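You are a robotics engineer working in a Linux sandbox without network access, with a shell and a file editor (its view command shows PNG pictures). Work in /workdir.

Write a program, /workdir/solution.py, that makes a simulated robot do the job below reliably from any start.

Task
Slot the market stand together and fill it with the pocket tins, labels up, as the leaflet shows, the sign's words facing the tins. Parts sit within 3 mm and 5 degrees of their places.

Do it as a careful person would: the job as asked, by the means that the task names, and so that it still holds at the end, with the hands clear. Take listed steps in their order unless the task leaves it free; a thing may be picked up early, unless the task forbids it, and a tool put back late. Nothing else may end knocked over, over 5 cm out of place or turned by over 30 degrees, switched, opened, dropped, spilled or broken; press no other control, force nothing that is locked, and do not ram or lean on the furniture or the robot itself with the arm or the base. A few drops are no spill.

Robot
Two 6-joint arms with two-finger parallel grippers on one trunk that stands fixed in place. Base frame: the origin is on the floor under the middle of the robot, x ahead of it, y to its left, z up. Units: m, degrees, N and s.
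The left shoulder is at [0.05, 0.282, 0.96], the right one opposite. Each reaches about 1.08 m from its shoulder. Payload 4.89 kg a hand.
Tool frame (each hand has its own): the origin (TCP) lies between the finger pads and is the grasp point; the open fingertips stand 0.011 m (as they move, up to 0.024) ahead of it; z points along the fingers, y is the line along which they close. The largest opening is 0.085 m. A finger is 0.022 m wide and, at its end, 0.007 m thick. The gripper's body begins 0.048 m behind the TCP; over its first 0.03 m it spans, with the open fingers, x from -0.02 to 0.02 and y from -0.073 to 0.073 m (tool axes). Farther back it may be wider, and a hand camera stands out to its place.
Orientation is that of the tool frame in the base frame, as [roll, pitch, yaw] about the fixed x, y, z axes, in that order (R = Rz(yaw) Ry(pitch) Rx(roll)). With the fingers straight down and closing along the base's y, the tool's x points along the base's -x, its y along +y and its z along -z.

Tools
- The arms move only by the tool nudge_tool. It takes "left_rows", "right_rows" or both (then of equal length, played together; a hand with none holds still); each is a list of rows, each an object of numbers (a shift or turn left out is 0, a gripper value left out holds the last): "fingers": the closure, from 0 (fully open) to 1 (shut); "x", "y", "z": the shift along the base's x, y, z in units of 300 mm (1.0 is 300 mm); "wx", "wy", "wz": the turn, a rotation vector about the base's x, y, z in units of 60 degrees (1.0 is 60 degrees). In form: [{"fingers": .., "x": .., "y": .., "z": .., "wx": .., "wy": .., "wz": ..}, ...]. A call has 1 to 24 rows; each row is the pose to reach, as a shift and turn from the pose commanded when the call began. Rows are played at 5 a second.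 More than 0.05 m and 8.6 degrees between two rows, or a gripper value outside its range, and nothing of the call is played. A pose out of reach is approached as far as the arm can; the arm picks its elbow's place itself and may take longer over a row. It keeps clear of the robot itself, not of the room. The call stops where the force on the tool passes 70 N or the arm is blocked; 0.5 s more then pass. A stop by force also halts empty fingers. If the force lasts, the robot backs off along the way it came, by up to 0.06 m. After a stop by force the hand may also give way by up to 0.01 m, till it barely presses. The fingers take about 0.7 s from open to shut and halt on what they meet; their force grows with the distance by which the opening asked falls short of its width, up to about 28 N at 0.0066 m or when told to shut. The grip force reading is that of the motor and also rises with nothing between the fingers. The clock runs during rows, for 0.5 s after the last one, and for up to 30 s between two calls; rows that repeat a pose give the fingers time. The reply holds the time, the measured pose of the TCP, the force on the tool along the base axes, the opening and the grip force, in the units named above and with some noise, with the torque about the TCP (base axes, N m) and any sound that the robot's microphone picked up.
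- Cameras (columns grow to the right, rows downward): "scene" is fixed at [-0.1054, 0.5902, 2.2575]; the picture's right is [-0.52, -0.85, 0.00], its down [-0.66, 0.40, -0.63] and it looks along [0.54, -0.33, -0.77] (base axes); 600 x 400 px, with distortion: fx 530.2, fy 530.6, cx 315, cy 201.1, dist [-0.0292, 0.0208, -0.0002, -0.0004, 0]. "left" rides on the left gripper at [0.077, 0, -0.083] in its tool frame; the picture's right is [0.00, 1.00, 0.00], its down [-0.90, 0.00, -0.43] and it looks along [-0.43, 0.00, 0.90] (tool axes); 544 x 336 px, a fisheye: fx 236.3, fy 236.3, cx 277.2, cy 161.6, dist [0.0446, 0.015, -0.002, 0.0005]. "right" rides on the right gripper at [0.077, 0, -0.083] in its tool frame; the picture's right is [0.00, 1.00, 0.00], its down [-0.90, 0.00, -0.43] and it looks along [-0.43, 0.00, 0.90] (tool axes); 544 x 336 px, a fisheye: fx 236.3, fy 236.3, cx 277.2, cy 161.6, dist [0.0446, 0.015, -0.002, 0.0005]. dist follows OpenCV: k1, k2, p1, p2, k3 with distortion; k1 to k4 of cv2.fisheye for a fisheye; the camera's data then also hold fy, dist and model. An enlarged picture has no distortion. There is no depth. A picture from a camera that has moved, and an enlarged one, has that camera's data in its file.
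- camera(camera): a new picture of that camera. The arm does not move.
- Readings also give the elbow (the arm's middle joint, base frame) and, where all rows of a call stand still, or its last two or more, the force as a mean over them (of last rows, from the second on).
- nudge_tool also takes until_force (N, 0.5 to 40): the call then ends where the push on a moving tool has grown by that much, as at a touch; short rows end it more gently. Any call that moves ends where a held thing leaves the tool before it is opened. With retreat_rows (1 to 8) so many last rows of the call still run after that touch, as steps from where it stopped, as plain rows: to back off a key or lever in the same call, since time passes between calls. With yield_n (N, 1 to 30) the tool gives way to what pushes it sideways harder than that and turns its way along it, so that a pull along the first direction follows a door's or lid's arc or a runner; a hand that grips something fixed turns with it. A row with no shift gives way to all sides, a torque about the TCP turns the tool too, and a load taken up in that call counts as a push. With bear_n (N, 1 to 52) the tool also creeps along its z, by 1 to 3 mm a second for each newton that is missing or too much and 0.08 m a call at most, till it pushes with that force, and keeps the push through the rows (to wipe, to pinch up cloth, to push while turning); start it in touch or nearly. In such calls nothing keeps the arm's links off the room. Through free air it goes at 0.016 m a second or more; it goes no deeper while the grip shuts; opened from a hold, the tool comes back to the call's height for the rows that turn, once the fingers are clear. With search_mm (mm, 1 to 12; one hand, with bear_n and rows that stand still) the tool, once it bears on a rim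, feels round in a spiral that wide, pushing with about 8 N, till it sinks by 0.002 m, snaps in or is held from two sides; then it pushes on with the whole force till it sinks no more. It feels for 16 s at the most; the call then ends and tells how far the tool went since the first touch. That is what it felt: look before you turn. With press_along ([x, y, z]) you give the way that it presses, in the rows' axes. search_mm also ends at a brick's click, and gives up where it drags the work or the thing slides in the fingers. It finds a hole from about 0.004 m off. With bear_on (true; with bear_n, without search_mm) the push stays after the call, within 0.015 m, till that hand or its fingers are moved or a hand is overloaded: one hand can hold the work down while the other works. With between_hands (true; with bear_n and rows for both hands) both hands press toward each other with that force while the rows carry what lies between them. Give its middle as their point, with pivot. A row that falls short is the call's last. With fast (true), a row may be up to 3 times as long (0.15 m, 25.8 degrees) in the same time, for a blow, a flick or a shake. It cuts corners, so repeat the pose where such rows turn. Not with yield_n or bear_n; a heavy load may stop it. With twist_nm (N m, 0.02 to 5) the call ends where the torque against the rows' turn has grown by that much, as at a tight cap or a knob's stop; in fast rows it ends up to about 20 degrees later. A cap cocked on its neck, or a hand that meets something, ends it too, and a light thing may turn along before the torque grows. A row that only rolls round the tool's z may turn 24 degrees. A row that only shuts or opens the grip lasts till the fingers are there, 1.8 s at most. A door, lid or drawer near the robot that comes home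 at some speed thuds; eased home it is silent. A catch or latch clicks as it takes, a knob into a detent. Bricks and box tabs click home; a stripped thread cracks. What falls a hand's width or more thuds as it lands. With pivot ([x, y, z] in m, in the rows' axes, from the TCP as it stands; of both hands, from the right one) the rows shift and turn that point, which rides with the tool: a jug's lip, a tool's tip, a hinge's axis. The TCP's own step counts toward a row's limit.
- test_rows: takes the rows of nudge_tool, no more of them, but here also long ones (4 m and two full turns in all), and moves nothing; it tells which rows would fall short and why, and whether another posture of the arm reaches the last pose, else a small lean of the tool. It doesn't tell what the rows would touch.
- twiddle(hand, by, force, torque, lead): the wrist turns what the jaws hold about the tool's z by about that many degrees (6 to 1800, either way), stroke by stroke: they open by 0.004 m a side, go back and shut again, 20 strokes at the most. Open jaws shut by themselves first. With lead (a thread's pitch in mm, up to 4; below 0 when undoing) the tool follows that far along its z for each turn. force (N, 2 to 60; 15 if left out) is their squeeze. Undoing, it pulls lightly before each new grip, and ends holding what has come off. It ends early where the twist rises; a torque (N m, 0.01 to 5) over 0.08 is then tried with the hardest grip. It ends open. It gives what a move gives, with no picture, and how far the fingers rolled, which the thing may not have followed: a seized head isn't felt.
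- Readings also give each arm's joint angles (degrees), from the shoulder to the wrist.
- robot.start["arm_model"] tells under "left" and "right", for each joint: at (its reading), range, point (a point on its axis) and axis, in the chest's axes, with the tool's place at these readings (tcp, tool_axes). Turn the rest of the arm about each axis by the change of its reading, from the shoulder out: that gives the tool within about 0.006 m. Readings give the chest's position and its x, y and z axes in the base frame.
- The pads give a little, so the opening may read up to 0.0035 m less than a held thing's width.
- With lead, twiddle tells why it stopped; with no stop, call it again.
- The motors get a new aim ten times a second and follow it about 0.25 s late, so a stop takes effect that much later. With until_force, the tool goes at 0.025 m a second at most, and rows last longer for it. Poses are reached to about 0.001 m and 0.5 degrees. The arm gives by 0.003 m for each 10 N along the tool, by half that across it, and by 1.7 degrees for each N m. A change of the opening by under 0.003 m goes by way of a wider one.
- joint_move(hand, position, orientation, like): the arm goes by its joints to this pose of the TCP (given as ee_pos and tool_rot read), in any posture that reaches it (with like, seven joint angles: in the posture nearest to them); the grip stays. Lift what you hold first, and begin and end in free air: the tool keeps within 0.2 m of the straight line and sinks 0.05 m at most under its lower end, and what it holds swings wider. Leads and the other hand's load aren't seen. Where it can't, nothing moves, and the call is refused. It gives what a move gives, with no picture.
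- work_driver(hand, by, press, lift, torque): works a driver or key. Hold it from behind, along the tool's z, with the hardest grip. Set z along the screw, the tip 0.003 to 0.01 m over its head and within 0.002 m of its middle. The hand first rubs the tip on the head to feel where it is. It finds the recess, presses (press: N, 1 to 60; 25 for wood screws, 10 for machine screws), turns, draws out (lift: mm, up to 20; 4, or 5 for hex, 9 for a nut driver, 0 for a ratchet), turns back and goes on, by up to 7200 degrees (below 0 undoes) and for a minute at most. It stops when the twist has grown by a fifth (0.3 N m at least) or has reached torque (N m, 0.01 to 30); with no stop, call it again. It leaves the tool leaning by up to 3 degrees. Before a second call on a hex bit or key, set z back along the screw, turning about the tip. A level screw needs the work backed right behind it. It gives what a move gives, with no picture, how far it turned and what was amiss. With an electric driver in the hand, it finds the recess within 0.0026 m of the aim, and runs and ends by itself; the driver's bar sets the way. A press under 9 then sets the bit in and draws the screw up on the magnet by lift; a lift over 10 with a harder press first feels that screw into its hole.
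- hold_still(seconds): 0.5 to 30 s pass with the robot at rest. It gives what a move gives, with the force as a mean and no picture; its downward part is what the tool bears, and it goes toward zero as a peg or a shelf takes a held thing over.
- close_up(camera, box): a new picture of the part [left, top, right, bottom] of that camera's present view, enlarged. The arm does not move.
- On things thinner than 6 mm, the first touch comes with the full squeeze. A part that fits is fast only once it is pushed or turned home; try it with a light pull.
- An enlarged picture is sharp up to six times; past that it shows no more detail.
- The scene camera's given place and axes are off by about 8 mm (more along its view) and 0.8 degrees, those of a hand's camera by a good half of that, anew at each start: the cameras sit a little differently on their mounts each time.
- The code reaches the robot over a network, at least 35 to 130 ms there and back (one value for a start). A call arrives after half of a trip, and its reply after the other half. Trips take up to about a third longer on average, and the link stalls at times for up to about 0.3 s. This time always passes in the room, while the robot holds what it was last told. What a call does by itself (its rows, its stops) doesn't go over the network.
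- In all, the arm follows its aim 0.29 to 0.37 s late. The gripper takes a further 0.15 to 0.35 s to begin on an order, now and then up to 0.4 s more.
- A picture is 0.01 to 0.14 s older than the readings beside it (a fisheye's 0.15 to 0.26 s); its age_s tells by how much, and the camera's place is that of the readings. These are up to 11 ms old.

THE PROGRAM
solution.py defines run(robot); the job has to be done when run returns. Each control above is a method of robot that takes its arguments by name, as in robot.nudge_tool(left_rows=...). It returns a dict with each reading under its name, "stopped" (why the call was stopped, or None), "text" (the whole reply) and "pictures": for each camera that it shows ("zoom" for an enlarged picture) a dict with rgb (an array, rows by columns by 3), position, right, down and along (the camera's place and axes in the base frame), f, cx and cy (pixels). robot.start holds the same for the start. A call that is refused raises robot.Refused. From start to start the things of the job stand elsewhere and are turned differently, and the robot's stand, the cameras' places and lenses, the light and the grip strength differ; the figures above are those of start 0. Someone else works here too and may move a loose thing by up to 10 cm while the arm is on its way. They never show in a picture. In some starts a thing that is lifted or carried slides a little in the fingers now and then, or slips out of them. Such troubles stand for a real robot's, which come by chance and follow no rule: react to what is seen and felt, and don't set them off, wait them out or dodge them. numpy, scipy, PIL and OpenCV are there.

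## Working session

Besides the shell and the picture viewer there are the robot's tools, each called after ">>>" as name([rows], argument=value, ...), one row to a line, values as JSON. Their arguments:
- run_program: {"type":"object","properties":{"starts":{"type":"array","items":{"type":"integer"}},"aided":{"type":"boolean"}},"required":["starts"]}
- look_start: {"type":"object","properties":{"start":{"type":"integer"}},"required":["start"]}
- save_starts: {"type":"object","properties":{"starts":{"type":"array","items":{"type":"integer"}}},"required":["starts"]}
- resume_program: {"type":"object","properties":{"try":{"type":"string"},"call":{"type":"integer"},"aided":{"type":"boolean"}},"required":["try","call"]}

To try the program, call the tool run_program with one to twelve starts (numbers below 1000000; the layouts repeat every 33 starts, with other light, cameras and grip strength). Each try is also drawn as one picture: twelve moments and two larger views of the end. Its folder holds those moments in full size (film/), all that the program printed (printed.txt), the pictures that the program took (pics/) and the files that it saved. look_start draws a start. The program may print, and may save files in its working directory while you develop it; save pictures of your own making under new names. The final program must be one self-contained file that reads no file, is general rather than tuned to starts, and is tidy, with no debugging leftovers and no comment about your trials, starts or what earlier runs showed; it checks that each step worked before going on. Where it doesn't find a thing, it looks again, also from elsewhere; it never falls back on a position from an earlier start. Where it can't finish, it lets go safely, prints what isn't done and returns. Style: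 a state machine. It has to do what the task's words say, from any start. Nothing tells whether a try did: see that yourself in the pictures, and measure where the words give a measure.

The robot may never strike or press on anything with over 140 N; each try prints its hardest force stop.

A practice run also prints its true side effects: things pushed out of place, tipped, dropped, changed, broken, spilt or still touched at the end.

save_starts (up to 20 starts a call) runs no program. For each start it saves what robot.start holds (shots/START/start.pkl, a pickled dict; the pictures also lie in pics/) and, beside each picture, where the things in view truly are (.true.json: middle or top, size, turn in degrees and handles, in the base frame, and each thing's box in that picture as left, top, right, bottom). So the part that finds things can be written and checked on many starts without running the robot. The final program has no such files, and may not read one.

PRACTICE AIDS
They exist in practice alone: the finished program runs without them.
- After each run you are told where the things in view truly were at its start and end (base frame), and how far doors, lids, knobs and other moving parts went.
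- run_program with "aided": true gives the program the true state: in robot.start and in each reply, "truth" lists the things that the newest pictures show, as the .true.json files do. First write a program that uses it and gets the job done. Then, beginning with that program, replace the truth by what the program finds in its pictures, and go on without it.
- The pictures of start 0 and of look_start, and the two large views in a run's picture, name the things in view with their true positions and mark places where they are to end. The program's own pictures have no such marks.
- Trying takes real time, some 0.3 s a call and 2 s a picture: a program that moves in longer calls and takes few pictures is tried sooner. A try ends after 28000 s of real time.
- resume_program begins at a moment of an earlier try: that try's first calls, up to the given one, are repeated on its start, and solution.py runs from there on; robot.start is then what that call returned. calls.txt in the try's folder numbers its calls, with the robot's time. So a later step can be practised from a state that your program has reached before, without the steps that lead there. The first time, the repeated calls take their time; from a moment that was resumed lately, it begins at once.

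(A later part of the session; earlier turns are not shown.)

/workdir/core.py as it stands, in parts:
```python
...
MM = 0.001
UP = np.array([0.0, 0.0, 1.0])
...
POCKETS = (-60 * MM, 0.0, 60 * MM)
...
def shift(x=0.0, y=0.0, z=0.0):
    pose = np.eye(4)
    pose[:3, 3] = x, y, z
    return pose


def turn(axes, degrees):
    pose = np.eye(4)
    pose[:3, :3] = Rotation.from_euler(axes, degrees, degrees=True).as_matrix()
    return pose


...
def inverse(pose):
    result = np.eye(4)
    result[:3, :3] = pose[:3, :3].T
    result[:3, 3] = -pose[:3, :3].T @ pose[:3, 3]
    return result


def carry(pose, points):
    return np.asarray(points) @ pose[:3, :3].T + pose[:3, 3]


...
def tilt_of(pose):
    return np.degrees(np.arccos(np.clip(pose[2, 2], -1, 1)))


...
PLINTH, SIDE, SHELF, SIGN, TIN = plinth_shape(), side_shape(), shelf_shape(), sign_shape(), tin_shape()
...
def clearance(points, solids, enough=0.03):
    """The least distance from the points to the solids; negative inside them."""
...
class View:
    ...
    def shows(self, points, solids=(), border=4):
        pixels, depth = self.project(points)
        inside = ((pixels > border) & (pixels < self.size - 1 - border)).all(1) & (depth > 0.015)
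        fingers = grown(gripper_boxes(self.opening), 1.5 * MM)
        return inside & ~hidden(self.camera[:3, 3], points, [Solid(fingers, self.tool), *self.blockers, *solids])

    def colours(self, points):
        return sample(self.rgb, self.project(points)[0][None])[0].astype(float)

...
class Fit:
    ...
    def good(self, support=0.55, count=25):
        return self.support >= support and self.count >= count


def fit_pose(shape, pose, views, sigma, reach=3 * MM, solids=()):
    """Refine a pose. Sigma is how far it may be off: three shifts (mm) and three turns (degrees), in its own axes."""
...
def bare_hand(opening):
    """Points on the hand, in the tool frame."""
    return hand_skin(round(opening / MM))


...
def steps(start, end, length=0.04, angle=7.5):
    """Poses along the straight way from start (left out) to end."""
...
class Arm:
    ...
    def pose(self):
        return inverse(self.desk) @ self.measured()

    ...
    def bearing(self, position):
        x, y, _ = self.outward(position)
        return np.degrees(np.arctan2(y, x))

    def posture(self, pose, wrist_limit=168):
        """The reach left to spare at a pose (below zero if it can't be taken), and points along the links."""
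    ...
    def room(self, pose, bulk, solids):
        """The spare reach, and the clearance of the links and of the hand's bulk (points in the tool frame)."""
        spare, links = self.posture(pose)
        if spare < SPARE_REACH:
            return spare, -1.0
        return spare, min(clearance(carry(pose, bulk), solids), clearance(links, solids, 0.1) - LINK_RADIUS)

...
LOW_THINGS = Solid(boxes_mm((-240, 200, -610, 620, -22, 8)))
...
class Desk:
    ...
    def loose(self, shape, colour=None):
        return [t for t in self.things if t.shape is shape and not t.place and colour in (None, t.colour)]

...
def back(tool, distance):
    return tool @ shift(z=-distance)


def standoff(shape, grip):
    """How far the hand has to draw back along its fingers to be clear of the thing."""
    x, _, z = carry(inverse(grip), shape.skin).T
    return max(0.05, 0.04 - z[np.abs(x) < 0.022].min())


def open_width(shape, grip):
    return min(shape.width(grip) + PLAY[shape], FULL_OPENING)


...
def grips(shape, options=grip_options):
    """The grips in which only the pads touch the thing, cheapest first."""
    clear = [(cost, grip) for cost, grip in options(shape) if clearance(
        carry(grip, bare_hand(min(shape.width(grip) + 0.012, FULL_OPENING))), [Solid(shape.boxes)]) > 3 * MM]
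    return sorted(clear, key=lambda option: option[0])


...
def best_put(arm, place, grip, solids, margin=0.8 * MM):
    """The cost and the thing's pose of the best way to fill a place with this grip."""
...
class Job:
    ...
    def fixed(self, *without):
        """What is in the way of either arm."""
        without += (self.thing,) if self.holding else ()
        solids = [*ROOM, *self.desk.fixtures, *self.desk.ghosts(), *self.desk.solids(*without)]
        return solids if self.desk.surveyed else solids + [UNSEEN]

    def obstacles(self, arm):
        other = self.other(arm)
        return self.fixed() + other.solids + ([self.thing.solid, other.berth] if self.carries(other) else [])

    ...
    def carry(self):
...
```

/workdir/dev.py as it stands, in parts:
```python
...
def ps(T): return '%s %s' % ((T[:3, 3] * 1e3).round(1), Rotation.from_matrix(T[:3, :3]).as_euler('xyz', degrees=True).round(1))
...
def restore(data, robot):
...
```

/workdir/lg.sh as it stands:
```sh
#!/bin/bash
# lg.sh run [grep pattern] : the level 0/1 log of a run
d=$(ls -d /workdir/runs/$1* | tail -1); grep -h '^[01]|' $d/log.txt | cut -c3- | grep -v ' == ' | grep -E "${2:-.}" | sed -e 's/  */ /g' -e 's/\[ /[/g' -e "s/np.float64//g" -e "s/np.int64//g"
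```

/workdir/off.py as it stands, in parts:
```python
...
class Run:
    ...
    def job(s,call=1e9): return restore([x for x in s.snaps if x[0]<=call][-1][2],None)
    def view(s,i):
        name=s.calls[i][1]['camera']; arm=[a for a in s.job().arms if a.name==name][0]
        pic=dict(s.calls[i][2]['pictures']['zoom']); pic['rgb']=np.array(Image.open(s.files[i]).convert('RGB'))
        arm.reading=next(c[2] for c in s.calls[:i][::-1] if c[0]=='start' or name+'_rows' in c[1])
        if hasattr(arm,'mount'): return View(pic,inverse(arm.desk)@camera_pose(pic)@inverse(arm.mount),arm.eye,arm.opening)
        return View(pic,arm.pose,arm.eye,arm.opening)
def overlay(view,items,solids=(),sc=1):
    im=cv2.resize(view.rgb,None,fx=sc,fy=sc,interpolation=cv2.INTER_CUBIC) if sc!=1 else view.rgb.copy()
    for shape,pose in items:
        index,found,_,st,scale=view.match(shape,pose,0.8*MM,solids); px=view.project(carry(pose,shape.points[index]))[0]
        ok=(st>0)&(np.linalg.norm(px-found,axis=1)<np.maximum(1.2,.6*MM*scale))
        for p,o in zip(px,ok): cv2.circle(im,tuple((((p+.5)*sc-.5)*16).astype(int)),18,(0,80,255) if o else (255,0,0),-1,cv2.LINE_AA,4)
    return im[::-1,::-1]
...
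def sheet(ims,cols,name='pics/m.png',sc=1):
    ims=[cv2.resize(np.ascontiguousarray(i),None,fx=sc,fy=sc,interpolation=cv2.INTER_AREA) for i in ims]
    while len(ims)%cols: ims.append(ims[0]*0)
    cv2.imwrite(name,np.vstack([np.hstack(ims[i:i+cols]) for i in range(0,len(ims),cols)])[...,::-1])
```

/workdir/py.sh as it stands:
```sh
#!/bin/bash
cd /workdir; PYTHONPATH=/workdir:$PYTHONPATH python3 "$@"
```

```bash
cd /workdir && cat > _t.py <<'EOF'
from off import *
R=Run('031_start309')
j=R.job(149); t=j.desk.loose(SHELF)[0]
print(ps(t.pose), [ps(s.pose) for s in j.desk.loose(SIGN)], len(j.desk.fixtures))
solids=j.fixed(t)
for arm in j.arms:
    print(arm.name)
    for cost,grip in grips(SHELF):
        for spin in (0,180):
            tool=t.pose@turn('z',spin)@grip
            if abs(grip[0,3])>1e-3 and abs(abs(grip[0,3])-.03)>1e-3: continue
            sp=arm.posture(tool,150)[0]
            if sp<0.006: continue
            pts=carry(tool,bare_hand(open_width(SHELF,grip)))
            cl=[clearance(pts,[s]) for s in solids]
            k=int(np.argmin(cl))
            put=best_put(arm,j.place,grip,solids)[0]
            if cl[k]>-0.004: print('  ',ps(grip),spin,'spare %.0f'%(sp*1e3),'clear %.1f'%(cl[k]*1e3),k,(solids[k].low*1e3).round(),(solids[k].high*1e3).round(),'put %.1f'%put)
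EOF
./py.sh _t.py | head -70; grep -h "left the tool" runs/0[12]*/log.txt runs/031*/log.txt | grep -c HALTED; for d in runs/01[5-9]* runs/02[0-7]* runs/031*; do n=$(grep -h "left the tool" $d/log.txt 2>/dev/null | grep -c HALTED); [ "$n" != 0 ] && echo $d $n $(grep -h -B3 "HALTED.*left the tool" $d/log.txt | grep -o "carry [a-z]* [a-z]*\|closed [0-9]*\|in row [0-9]*" | uniq| tr '\n' ' '); done
```

```text
[-34.4 234.3  -4.6] [   0.     0.1 -179.5] ['[-28.  176.8 -13.4] [-0.1  0.  -2.4]'] 9
left
   [ 0.   0.  16.5] [180.   0. 180.] 180 spare 99 clear 0.8 14 [-142.  169.  -13.] [ 86. 185.  49.] put inf
   [ 0.   0.  17.4] [180.  -5. 180.] 180 spare 77 clear 0.9 14 [-142.  169.  -13.] [ 86. 185.  49.] put inf
   [ 0.   0.  17.4] [180.   5. 180.] 180 spare 119 clear 0.6 14 [-142.  169.  -13.] [ 86. 185.  49.] put inf
   [ 0.   0.  18.1] [180. -10. 180.] 180 spare 55 clear 1.0 14 [-142.  169.  -13.] [ 86. 185.  49.] put inf
   [ 0.   0.  18.1] [180.  10. 180.] 180 spare 139 clear 0.5 14 [-142.  169.  -13.] [ 86. 185.  49.] put inf
   [ 0.   0.  18.6] [180. -15. 180.] 180 spare 33 clear 1.1 14 [-142.  169.  -13.] [ 86. 185.  49.] put inf
   [ 0.   0.  18.6] [180.  15. 180.] 180 spare 157 clear 0.4 14 [-142.  169.  -13.] [ 86. 185.  49.] put inf
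   [ 0.  0. 19.] [180. -20. 180.] 180 spare 11 clear 1.3 14 [-142.  169.  -13.] [ 86. 185.  49.] put inf
   [ 0.  0. 19.] [180.  20. 180.] 180 spare 175 clear 0.2 14 [-142.  169.  -13.] [ 86. 185.  49.] put inf
   [ 0.   0.  19.2] [180.  25. 180.] 180 spare 190 clear 0.1 14 [-142.  169.  -13.] [ 86. 185.  49.] put inf
   [-30.    0.   16.5] [180.   0. 180.] 180 spare 128 clear -0.7 14 [-142.  169.  -13.] [ 86. 185.  49.] put inf
   [30.   0.  16.5] [180.   0. 180.] 180 spare 70 clear 0.5 14 [-142.  169.  -13.] [ 86. 185.  49.] put inf
   [ 0.   0.  19.2] [180.  30. 180.] 180 spare 204 clear -0.0 14 [-142.  169.  -13.] [ 86. 185.  49.] put inf
   [-30.    0.   17.4] [180.  -5. 180.] 180 spare 106 clear -0.6 14 [-142.  169.  -13.] [ 86. 185.  49.] put inf
   [30.   0.  17.4] [180.  -5. 180.] 180 spare 48 clear 0.4 14 [-142.  169.  -13.] [ 86. 185.  49.] put inf
   [-30.    0.   17.4] [180.   5. 180.] 180 spare 148 clear -0.9 14 [-142.  169.  -13.] [ 86. 185.  49.] put inf
   [30.   0.  17.4] [180.   5. 180.] 180 spare 90 clear 0.6 14 [-142.  169.  -13.] [ 86. 185.  49.] put inf
   [ 0.   0.  19.1] [180.  35. 180.] 180 spare 215 clear -0.5 14 [-142.  169.  -13.] [ 86. 185.  49.] put inf
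   [-30.    0.   18.1] [180. -10. 180.] 180 spare 84 clear -0.5 14 [-142.  169.  -13.] [ 86. 185.  49.] put inf
   [30.   0.  18.1] [180. -10. 180.] 180 spare 26 clear 0.2 14 [-142.  169.  -13.] [ 86. 185.  49.] put inf
   [-30.    0.   18.1] [180.  10. 180.] 180 spare 168 clear -1.0 14 [-142.  169.  -13.] [ 86. 185.  49.] put inf
   [30.   0.  18.1] [180.  10. 180.] 180 spare 110 clear 0.8 14 [-142.  169.  -13.] [ 86. 185.  49.] put inf
   [ 0.   0.  18.8] [180.  40. 180.] 180 spare 224 clear -0.6 14 [-142.  169.  -13.] [ 86. 185.  49.] put 16.6
   [-30.    0.   18.6] [180. -15. 180.] 180 spare 62 clear -0.4 14 [-142.  169.  -13.] [ 86. 185.  49.] put inf
   [-30.    0.   18.6] [180.  15. 180.] 180 spare 186 clear -1.2 14 [-142.  169.  -13.] [ 86. 185.  49.] put inf
   [30.   0.  18.6] [180.  15. 180.] 180 spare 129 clear 0.9 14 [-142.  169.  -13.] [ 86. 185.  49.] put inf
   [-30.   0.  19.] [180. -20. 180.] 180 spare 40 clear -0.3 14 [-142.  169.  -13.] [ 86. 185.  49.] put inf
   [-30.   0.  19.] [180.  20. 180.] 180 spare 203 clear -1.3 14 [-142.  169.  -13.] [ 86. 185.  49.] put inf
   [30.  0. 19.] [180.  20. 180.] 180 spare 146 clear 1.0 14 [-142.  169.  -13.] [ 86. 185.  49.] put inf
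   [-30.    0.   19.2] [180. -25. 180.] 180 spare 17 clear -0.2 14 [-142.  169.  -13.] [ 86. 185.  49.] put inf
   [-30.    0.   19.2] [180.  25. 180.] 180 spare 219 clear -1.4 14 [-142.  169.  -13.] [ 86. 185.  49.] put inf
   [30.   0.  19.2] [180.  25. 180.] 180 spare 161 clear 1.1 14 [-142.  169.  -13.] [ 86. 185.  49.] put inf
   [-30.    0.   19.2] [180.  30. 180.] 180 spare 232 clear -1.6 14 [-142.  169.  -13.] [ 86. 185.  49.] put inf
   [30.   0.  19.2] [180.  30. 180.] 180 spare 175 clear 1.2 14 [-142.  169.  -13.] [ 86. 185.  49.] put inf
   [-30.    0.   19.1] [180.  35. 180.] 180 spare 243 clear -2.0 14 [-142.  169.  -13.] [ 86. 185.  49.] put 16.5
   [30.   0.  19.1] [180.  35. 180.] 180 spare 186 clear 1.1 14 [-142.  169.  -13.] [ 86. 185.  49.] put inf
   [-30.    0.   18.8] [180.  40. 180.] 180 spare 252 clear -2.1 14 [-142.  169.  -13.] [ 86. 185.  49.] put 12.9
   [-30.    0.   18.3] [180.  45. 180.] 180 spare 258 clear -2.6 14 [-142.  169.  -13.] [ 86. 185.  49.] put 15.9
   [-0.  0. 22.] [180.   0. 180.] 180 spare 98 clear 0.8 14 [-142.  169.  -13.] [ 86. 185.  49.] put inf
   [-30.    0.   17.6] [180.  50. 180.] 180 spare 261 clear -2.8 14 [-142.  169.  -13.] [ 86. 185.  49.] put inf
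   [-30.   0.  22.] [180.   0. 180.] 180 spare 127 clear -0.7 14 [-142.  169.  -13.] [ 86. 185.  49.] put inf
   [30.  0. 22.] [180.   0. 180.] 180 spare 69 clear 0.5 14 [-142.  169.  -13.] [ 86. 185.  49.] put inf
right
   [ 0.   0.  19.2] [180.  30. 180.] 180 spare 15 clear -0.0 14 [-142.  169.  -13.] [ 86. 185.  49.] put 8.5
   [ 0.   0.  19.1] [180.  35. 180.] 180 spare 24 clear -0.5 14 [-142.  169.  -13.] [ 86. 185.  49.] put 7.8
   [ 0.   0.  18.8] [180.  40. 180.] 180 spare 31 clear -0.6 14 [-142.  169.  -13.] [ 86. 185.  49.] put 4.2
   [30.  0. 19.] [180. -20. 180.] 0 spare 14 clear -1.3 14 [-142.  169.  -13.] [ 86. 185.  49.] put 12.4
   [-30.   0.  19.] [180.  20. 180.] 180 spare 14 clear -1.3 14 [-142.  169.  -13.] [ 86. 185.  49.] put 12.0
   [30.   0.  19.2] [180. -25. 180.] 0 spare 27 clear -1.4 14 [-142.  169.  -13.] [ 86. 185.  49.] put 9.0
   [-30.    0.   19.2] [180.  25. 180.] 180 spare 27 clear -1.4 14 [-142.  169.  -13.] [ 86. 185.  49.] put 8.5
   [-30.    0.   19.2] [180.  30. 180.] 180 spare 38 clear -1.6 14 [-142.  169.  -13.] [ 86. 185.  49.] put 5.1
   [-30.    0.   19.1] [180.  35. 180.] 180 spare 47 clear -2.0 14 [-142.  169.  -13.] [ 86. 185.  49.] put 4.6
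   [-30.    0.   18.8] [180.  40. 180.] 180 spare 54 clear -2.1 14 [-142.  169.  -13.] [ 86. 185.  49.] put 4.1
   [-30.    0.   18.3] [180.  45. 180.] 180 spare 58 clear -2.6 14 [-142.  169.  -13.] [ 86. 185.  49.] put 13.3
   [-30.    0.   17.6] [180.  50. 180.] 180 spare 60 clear -2.8 14 [-142.  169.  -13.] [ 86. 185.  49.] put inf
13
runs/015_start10 1 carry calendula tin in row 8
runs/016_start34 1 carry left side in row 21
runs/018_start101 1 carry comfrey tin in row 15
runs/021_start115 1 carry comfrey tin in row 10
runs/021_start116 1 closed 39 in row 7
runs/021_start121 1 closed 52 in row 7
runs/023_start116 1 closed 52 in row 7
runs/024_start146 1 closed 51 in row 7
runs/026_start146 1 closed 52 in row 7
runs/031_start300 1 carry lavender tin in row 8
runs/031_start302 1 closed 39 in row 7
runs/031_start309 2 closed 52 in row 7 carry top shelf in row 8
```

```bash
cd /workdir && ./lg.sh 031_start311 | cut -c1-200 | awk '$1>=120 && $1<=162' | sed 's/: the force on the tool.*//' ; ./lg.sh 031_start311 " grasp stop" | sed 's/: the force on the tool[^[]*//'; ./lg.sh 031_start311 | cut -c1-200 | awk '$1>=205 && $1<=216'; echo; ./lg.sh 031_start306 | awk '$1>=244 && $1<=262' | sed 's/: the force on the tool[^[]*//' | cut -c1-200; echo; ./lg.sh 031_start306 | awk '$1>=40 && $1<=88' | cut -c1-200
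```

```text
120 263s verify [-0.9 1.1 -0.2] [0. -0.1 -179.9] [96. 94.] 429
120 263s calendula tin 1 cost 0.1 ('right', '[-3. -259.9 -9.5] [3. -2.3 -0.1]', '[-1.9 0. 30.9] [-180. 10. -180.]')
122 266s inspect ('[-1.3 -258.6 -14. ] [-0.5 0.3 -0. ]', (0.98), (54))
124 270s approach [-1.7 -259.2 -13. ] [-0.5 0.4 -0. ] [98. 100.] 109 [-1.8 -0.5 30.9] [-180. 10. -165.]
127 276s grasp stopped in row 9 (right hand)
131 281s found tin calendula [-2.2 -259.1 -9.4] [0.8 -4.5 -0. ] 1.00 48
131 281s calendula tin 1 cost -99.9 ('right', '[-2.2 -259.1 -9.4] [0.8 -4.5 -0. ]', '[-1.9 0. 30.9] [180. 10. 180.]')
133 285s inspect ('[-1.1 -258.7 -14. ] [-0.4 0.1 -0. ]', (0.98), (54))
135 288s approach [-1.6 -259.3 -13.1] [-0.4 0.5 -0. ] [98. 100.] 109 [-1.8 -0.5 30.9] [-180. 10. -165.]
137 293s grasp stopped in row 9 (right hand)
141 299s found tin calendula [-1.5 -259.3 -9. ] [4.4 -2.3 -0.1] 1.00 48
141 299s calendula tin 1 cost -99.9 ('right', '[-1.5 -259.3 -9. ] [4.4 -2.3 -0.1]', '[-1.9 -0. 30.9] [-180. 10. -180.]')
143 303s inspect ('[-1.2 -258.5 -13.6] [-0.4 0.1 -0. ]', (1.0), (55))
145 306s approach [-2. -259.1 -12.7] [-0.5 1. -0. ] [100. 100.] 110 [-1.9 0. 30.9] [-180. 10. -180.]
147 311s grasp stopped in row 9 (right hand)
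148 313s closed 39.9 41.7 [0.7 1. 2.6]
149 315s lifted 39.9 [-0.1 0.1 -0.9]
149 315s carry calendula tin 1 0.0 [0. 0. 0.] [0. 0. 30.]
151 319s support [-0.3 -0.3 -0. ] [-0. 0. 0.2] [93.] 154
151 319s in hand [0.9 -0. -1.1] [0. -0.5 -0. ] [69.] 38 pad right -0.3
153 326s peck [-1.3 -1.5 1.2] [0.4 0.1 0. ] [0.2 -0.5 0.6]
156 330s verify [0.5 -1.1 -0.2] [0.1 -0. 30. ] [90.] 43
156 330s calendula tin 2 cost 0.3 ('right', '[-12.7 -198.8 -18.9] [4.8 -3.1 -0.1]', '[-1.7 -1. 30.9] [180. 10. -150.]')
158 334s inspect ('[-15.4 -202.2 -13.8] [-0.3 0. -0. ]', (1.0), (55))
160 338s approach [-16.1 -201.9 -12.9] [-0.2 0.5 -0. ] [100. 100.] 110 [-1.8 -0.5 30.9] [-180. 10. -165.]
127 276s grasp stopped in row 9 (right hand)[0.8 -0.2 -3.3] [-0.1 -0.2 -0.1] [1.4 1. 1.7]
137 293s grasp stopped in row 9 (right hand)[0.5 -0.1 -3.2] [-0.2 0.1 -0.3] [0.4 -0.1 0.7]
147 311s grasp stopped in row 9 (right hand)[-0.2 -1.4 -2.6] [-0.4 0. -0.2] [0.4 -0.3 1.2]
207 432s verify [0.1 0.4 0.1] [0. 0.1 30. ] [100.] 48
207 432s comfrey tin 2 cost 1.2 ('right', '[-185.1 -164.2 -13.8] [-2.8 -0.3 0. ]', '[1.4 -1.4 30.9] [180. 10. -45.]')
209 436s inspect ('[-185.8 -160.2 -23.1] [-0.4 -0.2 0. ]', (1.0), (55))
209 436s comfrey tin 2 cost 1.7 ('right', '[-185.8 -160.2 -23.1] [-0.4 -0.2 0. ]', '[1.4 1.4 30.9] [180. 10. 45.]')
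209 436s inspect None
211 449s found tin comfrey [-186.7 -164.6 -15.4] [-0.7 1. -0. ] 0.94 48
211 449s comfrey tin 2 cost -98.7 ('right', '[-186.7 -164.6 -15.4] [-0.7 1. -0. ]', '[1.4 -1.4 30.9] [180. 10. -45.]')
213 452s inspect ('[-185.3 -160.1 -23.3] [-0.7 0. 0. ]', (1.0), (55))
213 452s comfrey tin 2 cost -98.3 ('right', '[-185.3 -160.1 -23.3] [-0.7 0. 0. ]', '[1.4 1.4 30.9] [180. 10. 45.]')
216 464s inspect ('[-185.8 -161.5 -22.8] [0.2 -0.2 0. ]', (1.0), (55))

245 508s verify [-0.4 -0.3 -0.2] [-0. 0.2 30. ] [100.] 48
245 508s lavender tin 1 cost 1.6 ('right', '[-90.9 -250.5 -12.1] [3.8 -0.7 -0. ]', '[-3.8 -1. 31.8] [-180. 20. -165.]')
247 512s inspect ('[-88.5 -251.9 -14. ] [-0.1 0.4 0. ]', (1.0), (55))
249 516s approach [-89.6 -251.4 -12.6] [0.1 1.7 0. ] [100. 63.] 91 [-3.8 -1. 31.8] [-180. 20. -165.]
251 520s grasp stopped in row 7 (right hand)[0.2 -1.1 -9.9] [0.1 0.2 0.1] [0.2 0.6 0.5]
255 526s found tin lavender [-88.7 -301.8 -11.9] [0.4 1.7 0. ] 0.96 50
255 526s lavender tin 1 cost -98.5 ('right', '[-88.7 -301.8 -11.9] [0.4 1.7 0. ]', '[-3.8 -1. 31.8] [-180. 20. -165.]')
257 531s inspect ('[-89.1 -302.8 -13.7] [-0.1 0.3 0. ]', (1.0), (55))
259 535s approach [-89.8 -302.7 -12.5] [-0.3 1.1 -0. ] [100. 73.] 96 [-3.8 -1. 31.8] [-180. 20. -165.]
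261 540s grasp None [-0.5 -0.3 -1.2] [0. 0.1 -0. ] [0.2 0.6 -0.3]
262 542s closed 40.099999999999994 24.5 [-0.1 0. 0.4]

40 93s support [0.6 -2.4 0. ] [-0. -0. -0.] [69.] 57
43 99s register [-0.4 2.3 -0.4] [-0. 0. 0.] 0.95 218
43 99s register [-0. 0. 0.1] [-0. 0. 0.] 0.95 217
43 99s in hand [1.6 -1.9 -9.6] [0.2 -2.9 0.6] [85. 81.] 359 pad right -1.9
43 99s carry left side 1.6 [0. 0. 0.] [0. 0. 0.]
45 113s support [0.3 0.2 0. ] [-0. -0. -0.] [97.] 71
48 119s register [-0.5 2.2 -0.5] [-0. 0. 0.1] 0.90 218
48 119s register [0. 0.1 0.1] [-0. -0. 0.] 0.90 219
48 119s in hand [0.3 -0.1 -0.1] [-0.1 -0.1 0. ] [91. 82.] 358 pad right -2.0
50 126s peck [0.2 0.2 0.3] [-0.1 -0.1 0. ] [-1.4 -0.5 3.3]
55 133s verify [-0.1 1.1 2.3] [0.4 -0.1 0.4] [76. 63.] 412
55 133s right side cost 1.8 ('right', '[-6.4 -422.4 -13.2] [-0.4 0. -0.5]', '[25. 0. 58.] [180. 15. 180.]')
57 137s inspect ('[-7.1 -421.6 -13.3] [-0. -0. -0.1]', (0.81), (315))
59 140s approach [-7.1 -422.7 -15.9] [0.4 1.2 0.3] [60. 79.] 435 [25. 0. 58.] [180. 15. 180.]
62 147s grasp None [-0.8 -0.3 0.6] [-0.2 -0.1 0.3] [1.1 0.6 0.4]
63 149s closed 9.0 25.0 [0.4 -0.9 -0.2]
64 151s lifted 9.0 [0. 0.2 0.1]
64 151s carry right side 0.2 [0. 0. 0.] [0. 0. 0.]
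66 155s support [0. 0.3 -0. ] [-0. 0. 0.1] [50.] 27
68 158s right plinth ('[-0.1 0.4 0. ] [-0.1 0.2 -0.1]', (0.81), (157))
68 158s carry right side 0.2 [0. 0. 0.] [0. 0. 0.]
70 161s support [-1.3 0.1 -0. ] [-0. 0. 0.1] [45.] 24
73 168s register [0.6 -0.7 0.4] [-0. 0.1 0. ] 0.94 213
73 168s register [0. -0.1 -0.1] [-0. -0. 0.] 0.95 163
73 168s in hand [1.4 -0.2 -0.2] [-0.3 -0.5 0.5] [77. 62.] 275 pad right -2.1
76 179s peck [0. 0.4 10.3] [0. 0.3 -0.1] [0. 0. 1.3]
79 182s support [-1.4 -2.2 -0. ] [-0. 0. 0.1] [83.] 50
82 189s register [1.9 -0.9 -2.4] [0.2 -0.1 0. ] 0.84 192
82 189s register [-0.1 1.9 2. ] [-0. -0. -0.] 0.96 142
82 189s in hand [-1.1 0.1 2.7] [0. -0.2 0.3] [86. 74.] 319 pad right -2.0
85 200s peck [0.5 -0.4 -0.9] [0. 0.2 0.1] [-1.1 0.1 3.2]
```

```bash
cd /workdir && cat > _t.py <<'EOF'
from off import *
R=Run('031_start311')
ims=[]
for c in (122,124):
    j=restore([x for x in R.snaps if x[0]>=c][0][2],None); v=R.view(c)
    ims.append(overlay(v,[(j.thing.shape,j.thing.pose)]))
sheet(ims,2)
print(R.calls[127][2]['text'][:600])
print([(c,s) for c,s,_ in R.snaps if 205<=c<=220])
j=restore([x for x in R.snaps if x[0]==209 and x[1]=='APPROACH'][0][2],None)
arm,thing=j.arm,j.thing
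waiting = back(thing.pose @ j.grip, standoff(thing.shape, j.grip))
bulk, solids = j.bulk(arm, .056), j.obstacles(arm) + [LOW_THINGS]
print(ps(arm.target), ps(waiting), arm.room(arm.target,bulk,solids), arm.room(waiting,bulk,solids), arm.reading['right_joint angles'], arm.bearing(thing.middle), carry(inverse(arm.desk),arm.base))
for p in steps(arm.target,waiting,.015,5): print(ps(p), arm.room(p,bulk,solids), np.argmin([clearance(carry(p,bulk),[s]) for s in solids]))
print(len(solids), [ (s.low,s.high) for s in solids[-3:]])
EOF
./py.sh _t.py
```

```text
time_s: 275.5
left_ee_pos: [0.4398, 0.3387, 1.0998]
left_tool_rot: [-179.9, 0.1, 179.9]
left_force: [0.2, -0.8, -0.3]
left_ft_torque: [0.0, 0.0, -0.03]
left_grip_width: 0.0851
left_grip_force: 0.1
left_joint angles: [-8.2, -17.4, 0.0, 110.9, 93.5, 89.9, -8.3]
left_elbow: [-0.0672, 0.3951, 1.3673]
right_ee_pos: [0.4422, -0.7362, 0.7828]
right_tool_rot: [-179.7, 9.7, 150.1]
right_force: [1.7, -0.3, 1.7]
right_ft_torque: [0.04, 0.0, -0.04]
right_grip_width: 0.0557
right_grip_force: 0.5
right_joint angles: [-57.4, 21.8, 0.0, 131.0, 161.5, 85.8, -27.2]
right_elbow: [0.15, -0.5465, 1.3558]
right joi
[(206, 'VERIFY'), (207, 'CHOOSE'), (207, 'INSPECT'), (209, 'APPROACH'), (209, 'CHOOSE'), (209, 'INSPECT'), (209, 'SEARCH'), (211, 'CHOOSE'), (211, 'INSPECT'), (213, 'APPROACH'), (213, 'CHOOSE'), (213, 'INSPECT'), (216, 'APPROACH'), (218, 'GRASP')]
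[-180.9 -182.1   82.2] [180.  10. -70.] [-183.3 -149.4   57. ] [179.7  10.3  75. ] (np.float64(0.5647649262938375), 0.03) (np.float64(0.5392002138964045), np.float64(0.027495733137032886)) [-54.0, -5.9, 0.0, 144.7, 133.7, 81.3, -119.2] 25.135909907100913 [-0.5 -0.3  0.2]
[-181.  -181.    81.3] [180.   10.  -65.2] (np.float64(0.5610082984742581), 0.03) 0
[-181.1 -179.9   80.5] [180.   10.  -60.4] (np.float64(0.5573183227071206), 0.03) 0
[-181.2 -178.8   79.7] [179.9  10.  -55.5] (np.float64(0.5537177249764682), 0.03) 0
[-181.2 -177.7   78.8] [179.9  10.  -50.7] (np.float64(0.5502281397427666), 0.03) 0
[-181.3 -176.6   78. ] [179.9  10.  -45.9] (np.float64(0.5468700553779563), 0.03) 0
[-181.4 -175.5   77.1] [179.9  10.  -41. ] (np.float64(0.543662770812968), 0.03) 0
[-181.5 -174.4   76.3] [179.9  10.  -36.2] (np.float64(0.5406243613202975), 0.03) 0
[-181.6 -173.4   75.5] [179.9  10.  -31.4] (np.float64(0.537771651550733), 0.03) 0
[-181.6 -172.3   74.6] [179.8  10.  -26.6] (np.float64(0.5351201941477632), 0.03) 0
[-181.7 -171.2   73.8] [179.8  10.  -21.7] (np.float64(0.5326842524671515), 0.03) 0
[-181.8 -170.1   72.9] [179.8  10.  -16.9] (np.float64(0.5304767861271904), 0.03) 0
[-181.9 -169.    72.1] [179.8  10.  -12.1] (-0.001, -1.0) 0
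[-182.  -167.9   71.3] [179.8  10.   -7.2] (-0.001, -1.0) 0
[-182.  -166.8   70.4] [179.8  10.   -2.4] (-0.001, -1.0) 0
[-182.1 -165.7   69.6] [179.7  10.    2.4] (-0.001, -1.0) 0
[-182.2 -164.7   68.8] [179.7  10.1   7.3] (-0.001, -1.0) 0
[-182.3 -163.6   67.9] [179.7  10.1  12.1] (-0.001, -1.0) 0
[-182.4 -162.5   67.1] [179.7  10.1  16.9] (np.float64(0.5222309561106793), 0.03) 0
[-182.4 -161.4   66.2] [179.7  10.1  21.8] (np.float64(0.5221572981473822), 0.03) 0
[-182.5 -160.3   65.4] [179.7  10.1  26.6] (np.float64(0.5223679981882278), 0.03) 0
[-182.6 -159.2   64.6] [179.7  10.1  31.4] (np.float64(0.5228622488567514), 0.03) 0
[-182.7 -158.1   63.7] [179.7  10.1  36.3] (np.float64(0.5236377766153164), 0.03) 0
[-182.8 -157.    62.9] [179.7  10.2  41.1] (np.float64(0.5246908243376989), 0.03) 0
[-182.8 -156.    62.1] [179.7  10.2  45.9] (np.float64(0.5260161356894808), 0.03) 0
[-182.9 -154.9   61.2] [179.7  10.2  50.8] (np.float64(0.5276069425086887), 0.03) 0
[-183.  -153.8   60.4] [179.7  10.2  55.6] (np.float64(0.5294549565661262), 0.03) 0
[-183.1 -152.7   59.5] [179.7  10.2  60.4] (np.float64(0.5315503672446509), 0.03) 0
[-183.2 -151.6   58.7] [179.7  10.3  65.3] (np.float64(0.5338818467912154), np.float64(0.029167496536113093)) 31
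[-183.2 -150.5   57.9] [179.7  10.3  70.1] (np.float64(0.5364365648439289), np.float64(0.028331138027946463)) 31
[-183.3 -149.4   57. ] [179.7  10.3  75. ] (np.float64(0.5392002138964045), np.float64(0.027495733137032893)) 31
32 [(array([-0.9,  0.4,  0.3]), array([-0.7,  0.6,  0.5])), (array([-1.2,  0.1,  0.5]), array([-0.7,  0.6,  0.7])), (array([-0.2, -0.6, -0. ]), array([0.2, 0.6, 0. ]))]
```

View /workdir/pics/m.png

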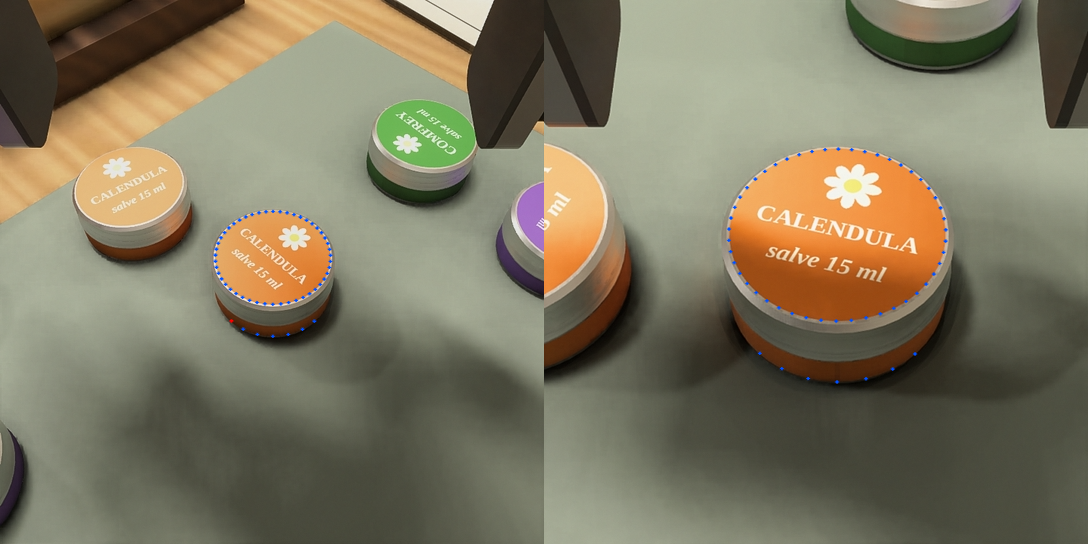

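```bash
cd /workdir && cat > t_lab.py <<'EOF'
from off import *
x,y=np.mgrid[-16:17:1.0,-16:17:1.0].reshape(2,-1); DISC=np.c_[x,y,np.full_like(x,19)][np.hypot(x,y)<16.5]*MM
data=[]
for name in sorted(glob.glob('runs/031*')+glob.glob('runs/030*')):
    R=Run(name[5:])
    for i in R.files:
        snaps=[s for s in R.snaps if s[0]>=i]
        if not snaps: continue
        st=[s for s in R.snaps if s[0]<i][-1][1]
        if st not in('SURVEY','INSPECT','SEARCH','VERIFY'): continue
        j=restore(snaps[0][2],None); v=R.view(i); eye=v.camera[:3,3]; solids=j.desk.solids()
        items=[]
        for t in j.desk.things:
            if t.shape is TIN and not t.astray:
                f=fit_pose(TIN,t.pose,[v],(5,5,4,8,8,0),3*MM,j.desk.solids(t))
                if f.good(.8,35) and tilt_of(f.pose)<20: items.append((t.colour,f.pose,j.desk.solids(t)))
            if t.shape is SHELF:
                for px in POCKETS:
                    c=carry(t.pose,(px,0,11*MM))
                    if any(np.linalg.norm(u.middle-c)<.02 for u in j.desk.things if u.shape is TIN): continue
                    if not v.shows(c[None],j.desk.solids(t))[0]: continue
                    items.append(('pocket',shift(*(eye+(c-eye)*18.3/21.2-19*MM*UP)),solids))
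        for kind,pose,so in items:
            p=carry(pose,DISC); p=p[v.shows(p,so)]
            if len(p)>=300: data.append((name[5:],i,kind,v.f/np.linalg.norm(pose[:3,3]-eye),v.colours(p).astype(np.uint8)))
pickle.dump(data,open('lab.pkl','wb')); print(len(data))
EOF
timeout 550 ./py.sh t_lab.py
```

```text
3236
```

```bash
cd /workdir && cat > _t.py <<'EOF'
import pickle,numpy as np
np.set_printoptions(precision=2,suppress=True,linewidth=200)
D=pickle.load(open('lab.pkl','rb'))
def feats(c):
    c=c.astype(float); med=np.median(c,0); dk=c[:,med.argmin()]
    printed=(np.percentile(dk,96)-np.median(dk))/med.max()
    pale=dk/(c[:,med.argmax()]+1)
    pal=(np.percentile(pale,97)-np.median(pale))/(1-np.median(pale))
    r,g,b=med
    # local contrast
    im=np.full((33,33),np.nan)
    return printed,pal,np.median(pale),(g-b)/(r-b+1e-6),np.percentile(pale,97)
for kind in('calendula','comfrey','lavender','pocket'):
  for lo,hi in((0,1500),(1500,1e9)):
    F=np.array([feats(d[4]) for d in D if d[2]==kind and lo<=d[3]<hi]); 
    print(kind,lo,len(F))
    for n,col in zip(('printed','pal','medpale','hue','p97'),F.T): print('   %8s'%n,np.percentile(col,[0,1,5,50,95,99,100]))
EOF
python3 _t.py
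```

```text
calendula 0 321
    printed [0.2  0.25 0.33 0.46 0.55 0.6  0.66]
        pal [0.35 0.37 0.52 0.71 0.85 0.89 0.91]
    medpale [0.15 0.19 0.23 0.34 0.52 0.57 0.6 ]
        hue [0.4  0.4  0.41 0.46 0.57 0.61 0.63]
        p97 [0.49 0.59 0.68 0.81 0.92 0.94 0.95]
calendula 1500 113
    printed [0.12 0.13 0.3  0.55 0.76 0.83 0.84]
        pal [0.1  0.13 0.25 0.83 0.95 0.97 0.97]
    medpale [0.12 0.13 0.16 0.32 0.6  0.68 0.68]
        hue [0.39 0.4  0.43 0.48 0.63 0.64 0.65]
        p97 [0.62 0.66 0.69 0.88 0.97 0.98 0.99]
comfrey 0 314
    printed [0.24 0.37 0.53 0.69 0.86 0.95 1.12]
        pal [0.31 0.49 0.57 0.72 0.86 0.89 0.93]
    medpale [0.44 0.48 0.5  0.55 0.61 0.64 0.68]
        hue [ 1.85  2.67  3.3   5.57 17.84 25.93 84.  ]
        p97 [0.75 0.78 0.8  0.88 0.94 0.96 0.97]
comfrey 1500 145
    printed [0.45 0.49 0.57 0.8  1.1  1.16 1.19]
        pal [0.59 0.62 0.64 0.77 0.92 0.95 0.97]
    medpale [0.42 0.43 0.46 0.5  0.57 0.62 0.64]
        hue [ 2.76  3.    3.38  4.93 16.7  23.93 70.  ]
        p97 [0.77 0.79 0.81 0.89 0.96 0.98 0.98]
lavender 0 303
    printed [0.18 0.36 0.41 0.62 0.85 0.91 1.01]
        pal [0.43 0.55 0.82 0.98 1.35 1.54 1.55]
    medpale [0.52 0.53 0.54 0.58 0.64 0.67 0.71]
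        hue [1.55 1.63 1.7  2.13 3.46 4.36 6.71]
        p97 [0.77 0.83 0.93 0.99 1.16 1.2  1.21]
lavender 1500 183
    printed [0.33 0.4  0.5  0.68 1.12 1.25 1.3 ]
        pal [0.71 0.85 0.93 1.01 1.48 1.61 1.67]
    medpale [0.49 0.5  0.5  0.55 0.61 0.64 0.66]
        hue [1.59 1.62 1.73 2.33 3.42 4.41 4.7 ]
        p97 [0.89 0.95 0.97 1.   1.22 1.28 1.3 ]
pocket 0 814
    printed [0.06 0.07 0.08 0.1  0.15 0.26 1.17]
        pal [0.07 0.08 0.09 0.21 0.55 0.71 0.97]
    medpale [0.49 0.52 0.56 0.64 0.78 0.84 0.93]
        hue [0.52 0.55 0.58 0.65 0.94 1.   1.02]
        p97 [0.55 0.57 0.61 0.72 0.9  0.95 1.  ]
pocket 1500 1043
    printed [0.05 0.08 0.09 0.11 0.24 0.35 0.97]
        pal [0.06 0.08 0.09 0.26 0.64 0.91 0.98]
    medpale [0.45 0.49 0.52 0.64 0.8  0.87 0.94]
        hue [0.51 0.54 0.57 0.68 0.98 1.02 1.23]
        p97 [0.5  0.54 0.58 0.73 0.92 0.99 1.  ]
```

```bash
cd /workdir && cat > _t.py <<'EOF'
import pickle,numpy as np
from scipy.ndimage import median_filter, grey_opening
np.set_printoptions(precision=2,suppress=True,linewidth=200)
D=pickle.load(open('lab.pkl','rb'))
def feats(c):
    c=c.astype(float); med=np.median(c,0); dk=c[:,med.argmin()]
    printed=(np.percentile(dk,96)-np.median(dk))/med.max()
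    out=[printed]
    for n,q in((7,95),(9,95),(9,90),(13,90)):
        out.append(np.percentile(dk-median_filter(dk,n),q)/med.max())
    for n,q in((7,90),(7,80)):
        out.append(np.percentile(dk-grey_opening(dk,n),q)/med.max())
    out.append(np.percentile(np.abs(np.diff(dk)),80)/med.max())
    return out
for kind in('calendula','comfrey','pocket'):
    F=np.array([feats(d[4]) for d in D if d[2]==kind]); 
    print(kind,len(F))
    for n,col in zip(range(9),F.T): print('   %8s'%n,np.percentile(col,[0,.5,1,5,50,95,99,99.5,100]))
print([(d[0],d[1],d[3]//100,np.array(feats(d[4]))) for d in D if d[2]=='calendula' and feats(d[4])[0]<.2])
EOF
python3 _t.py
```

```text
calendula 434
          0 [0.12 0.13 0.2  0.33 0.47 0.66 0.77 0.79 0.84]
          1 [0.   0.01 0.01 0.06 0.13 0.33 0.43 0.44 0.5 ]
          2 [0.01 0.01 0.02 0.07 0.17 0.4  0.51 0.53 0.53]
          3 [0.   0.01 0.01 0.04 0.11 0.26 0.3  0.31 0.35]
          4 [0.01 0.01 0.02 0.06 0.16 0.3  0.35 0.36 0.38]
          5 [0.01 0.01 0.02 0.08 0.18 0.33 0.38 0.39 0.41]
          6 [0.   0.01 0.01 0.03 0.08 0.15 0.17 0.18 0.22]
          7 [0.02 0.02 0.03 0.05 0.08 0.14 0.17 0.18 0.19]
comfrey 459
          0 [0.24 0.36 0.43 0.55 0.72 1.02 1.12 1.15 1.19]
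          1 [0.04 0.05 0.06 0.1  0.24 0.67 0.77 0.8  0.9 ]
          2 [0.05 0.08 0.08 0.11 0.29 0.8  0.91 0.92 0.95]
          3 [0.02 0.04 0.05 0.07 0.2  0.46 0.54 0.56 0.63]
          4 [0.05 0.07 0.08 0.1  0.27 0.54 0.62 0.64 0.66]
          5 [0.06 0.08 0.09 0.13 0.31 0.62 0.71 0.72 0.76]
          6 [0.02 0.04 0.04 0.06 0.14 0.24 0.29 0.31 0.31]
          7 [0.04 0.06 0.06 0.08 0.16 0.28 0.32 0.33 0.35]
pocket 1857
          0 [0.05 0.07 0.07 0.08 0.11 0.2  0.34 0.42 1.17]
          1 [0.   0.   0.   0.   0.01 0.04 0.04 0.05 0.07]
          2 [0.   0.   0.   0.01 0.01 0.05 0.06 0.06 0.09]
          3 [0.   0.   0.   0.   0.01 0.04 0.04 0.05 0.05]
          4 [0.   0.   0.   0.   0.01 0.06 0.07 0.08 0.1 ]
          5 [0.   0.   0.01 0.01 0.02 0.07 0.08 0.09 0.11]
          6 [0.   0.   0.   0.   0.01 0.05 0.06 0.06 0.07]
          7 [0.   0.01 0.01 0.02 0.03 0.05 0.08 0.1  0.18]
[('030_start200', 177, np.float64(15.0), array([0.12, 0.01, 0.01, 0.01, 0.01, 0.01, 0.01, 0.02])), ('030_start200', 177, np.float64(15.0), array([0.14, 0.  , 0.01, 0.  , 0.01, 0.01, 0.  , 0.02])), ('030_start200', 179, np.float64(29.0), array([0.12, 0.01, 0.01, 0.01, 0.01, 0.01, 0.01, 0.02])), ('030_start200', 183, np.float64(15.0), array([0.13, 0.  , 0.01, 0.  , 0.01, 0.01, 0.  , 0.02]))]
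```

```bash
cd /workdir && cat >> _t.py <<'EOF'
P=np.array([feats(d[4]) for d in D if d[2]=='pocket']); L=np.array([feats(d[4]) for d in D if d[2]!='pocket' and not(d[0]=='030_start200' and d[1]>170)])
C=np.array([feats(d[4]) for d in D if d[2]=='calendula' and not(d[0]=='030_start200' and d[1]>170)])
print(np.sort(C[:,0])[:12], np.sort(C[:,7])[:12], np.sort(C[:,4])[:12])
for a in (.2,.24,.28):
  for k,b in ((7,0),(7,.035),(7,.045),(4,.04),(4,.05),(5,.05),(5,.06)):
    print(a,k,b,((P[:,0]>a)&(P[:,k]>b)).sum(),len(P),(~((L[:,0]>a)&(L[:,k]>b))).sum(),len(L))
EOF
python3 _t.py | tail -22
```

```text
[0.2  0.23 0.25 0.25 0.25 0.26 0.27 0.28 0.28 0.28 0.3  0.3 ] [0.03 0.03 0.03 0.03 0.04 0.04 0.04 0.04 0.04 0.04 0.04 0.04] [0.04 0.04 0.04 0.05 0.05 0.05 0.05 0.05 0.05 0.05 0.05 0.05]
0.2 7 0 97 1857 1 1347
0.2 7 0.035 58 1857 5 1347
0.2 7 0.045 33 1857 17 1347
0.2 4 0.04 26 1857 1 1347
0.2 4 0.05 9 1857 8 1347
0.2 5 0.05 18 1857 4 1347
0.2 5 0.06 9 1857 7 1347
0.24 7 0 63 1857 4 1347
0.24 7 0.035 40 1857 8 1347
0.24 7 0.045 26 1857 18 1347
0.24 4 0.04 24 1857 4 1347
0.24 4 0.05 9 1857 11 1347
0.24 5 0.05 18 1857 7 1347
0.24 5 0.06 9 1857 10 1347
0.28 7 0 39 1857 10 1347
0.28 7 0.035 21 1857 12 1347
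0.28 7 0.045 18 1857 20 1347
0.28 4 0.04 11 1857 10 1347
0.28 4 0.05 7 1857 15 1347
0.28 5 0.05 10 1857 11 1347
0.28 5 0.06 7 1857 13 1347
```

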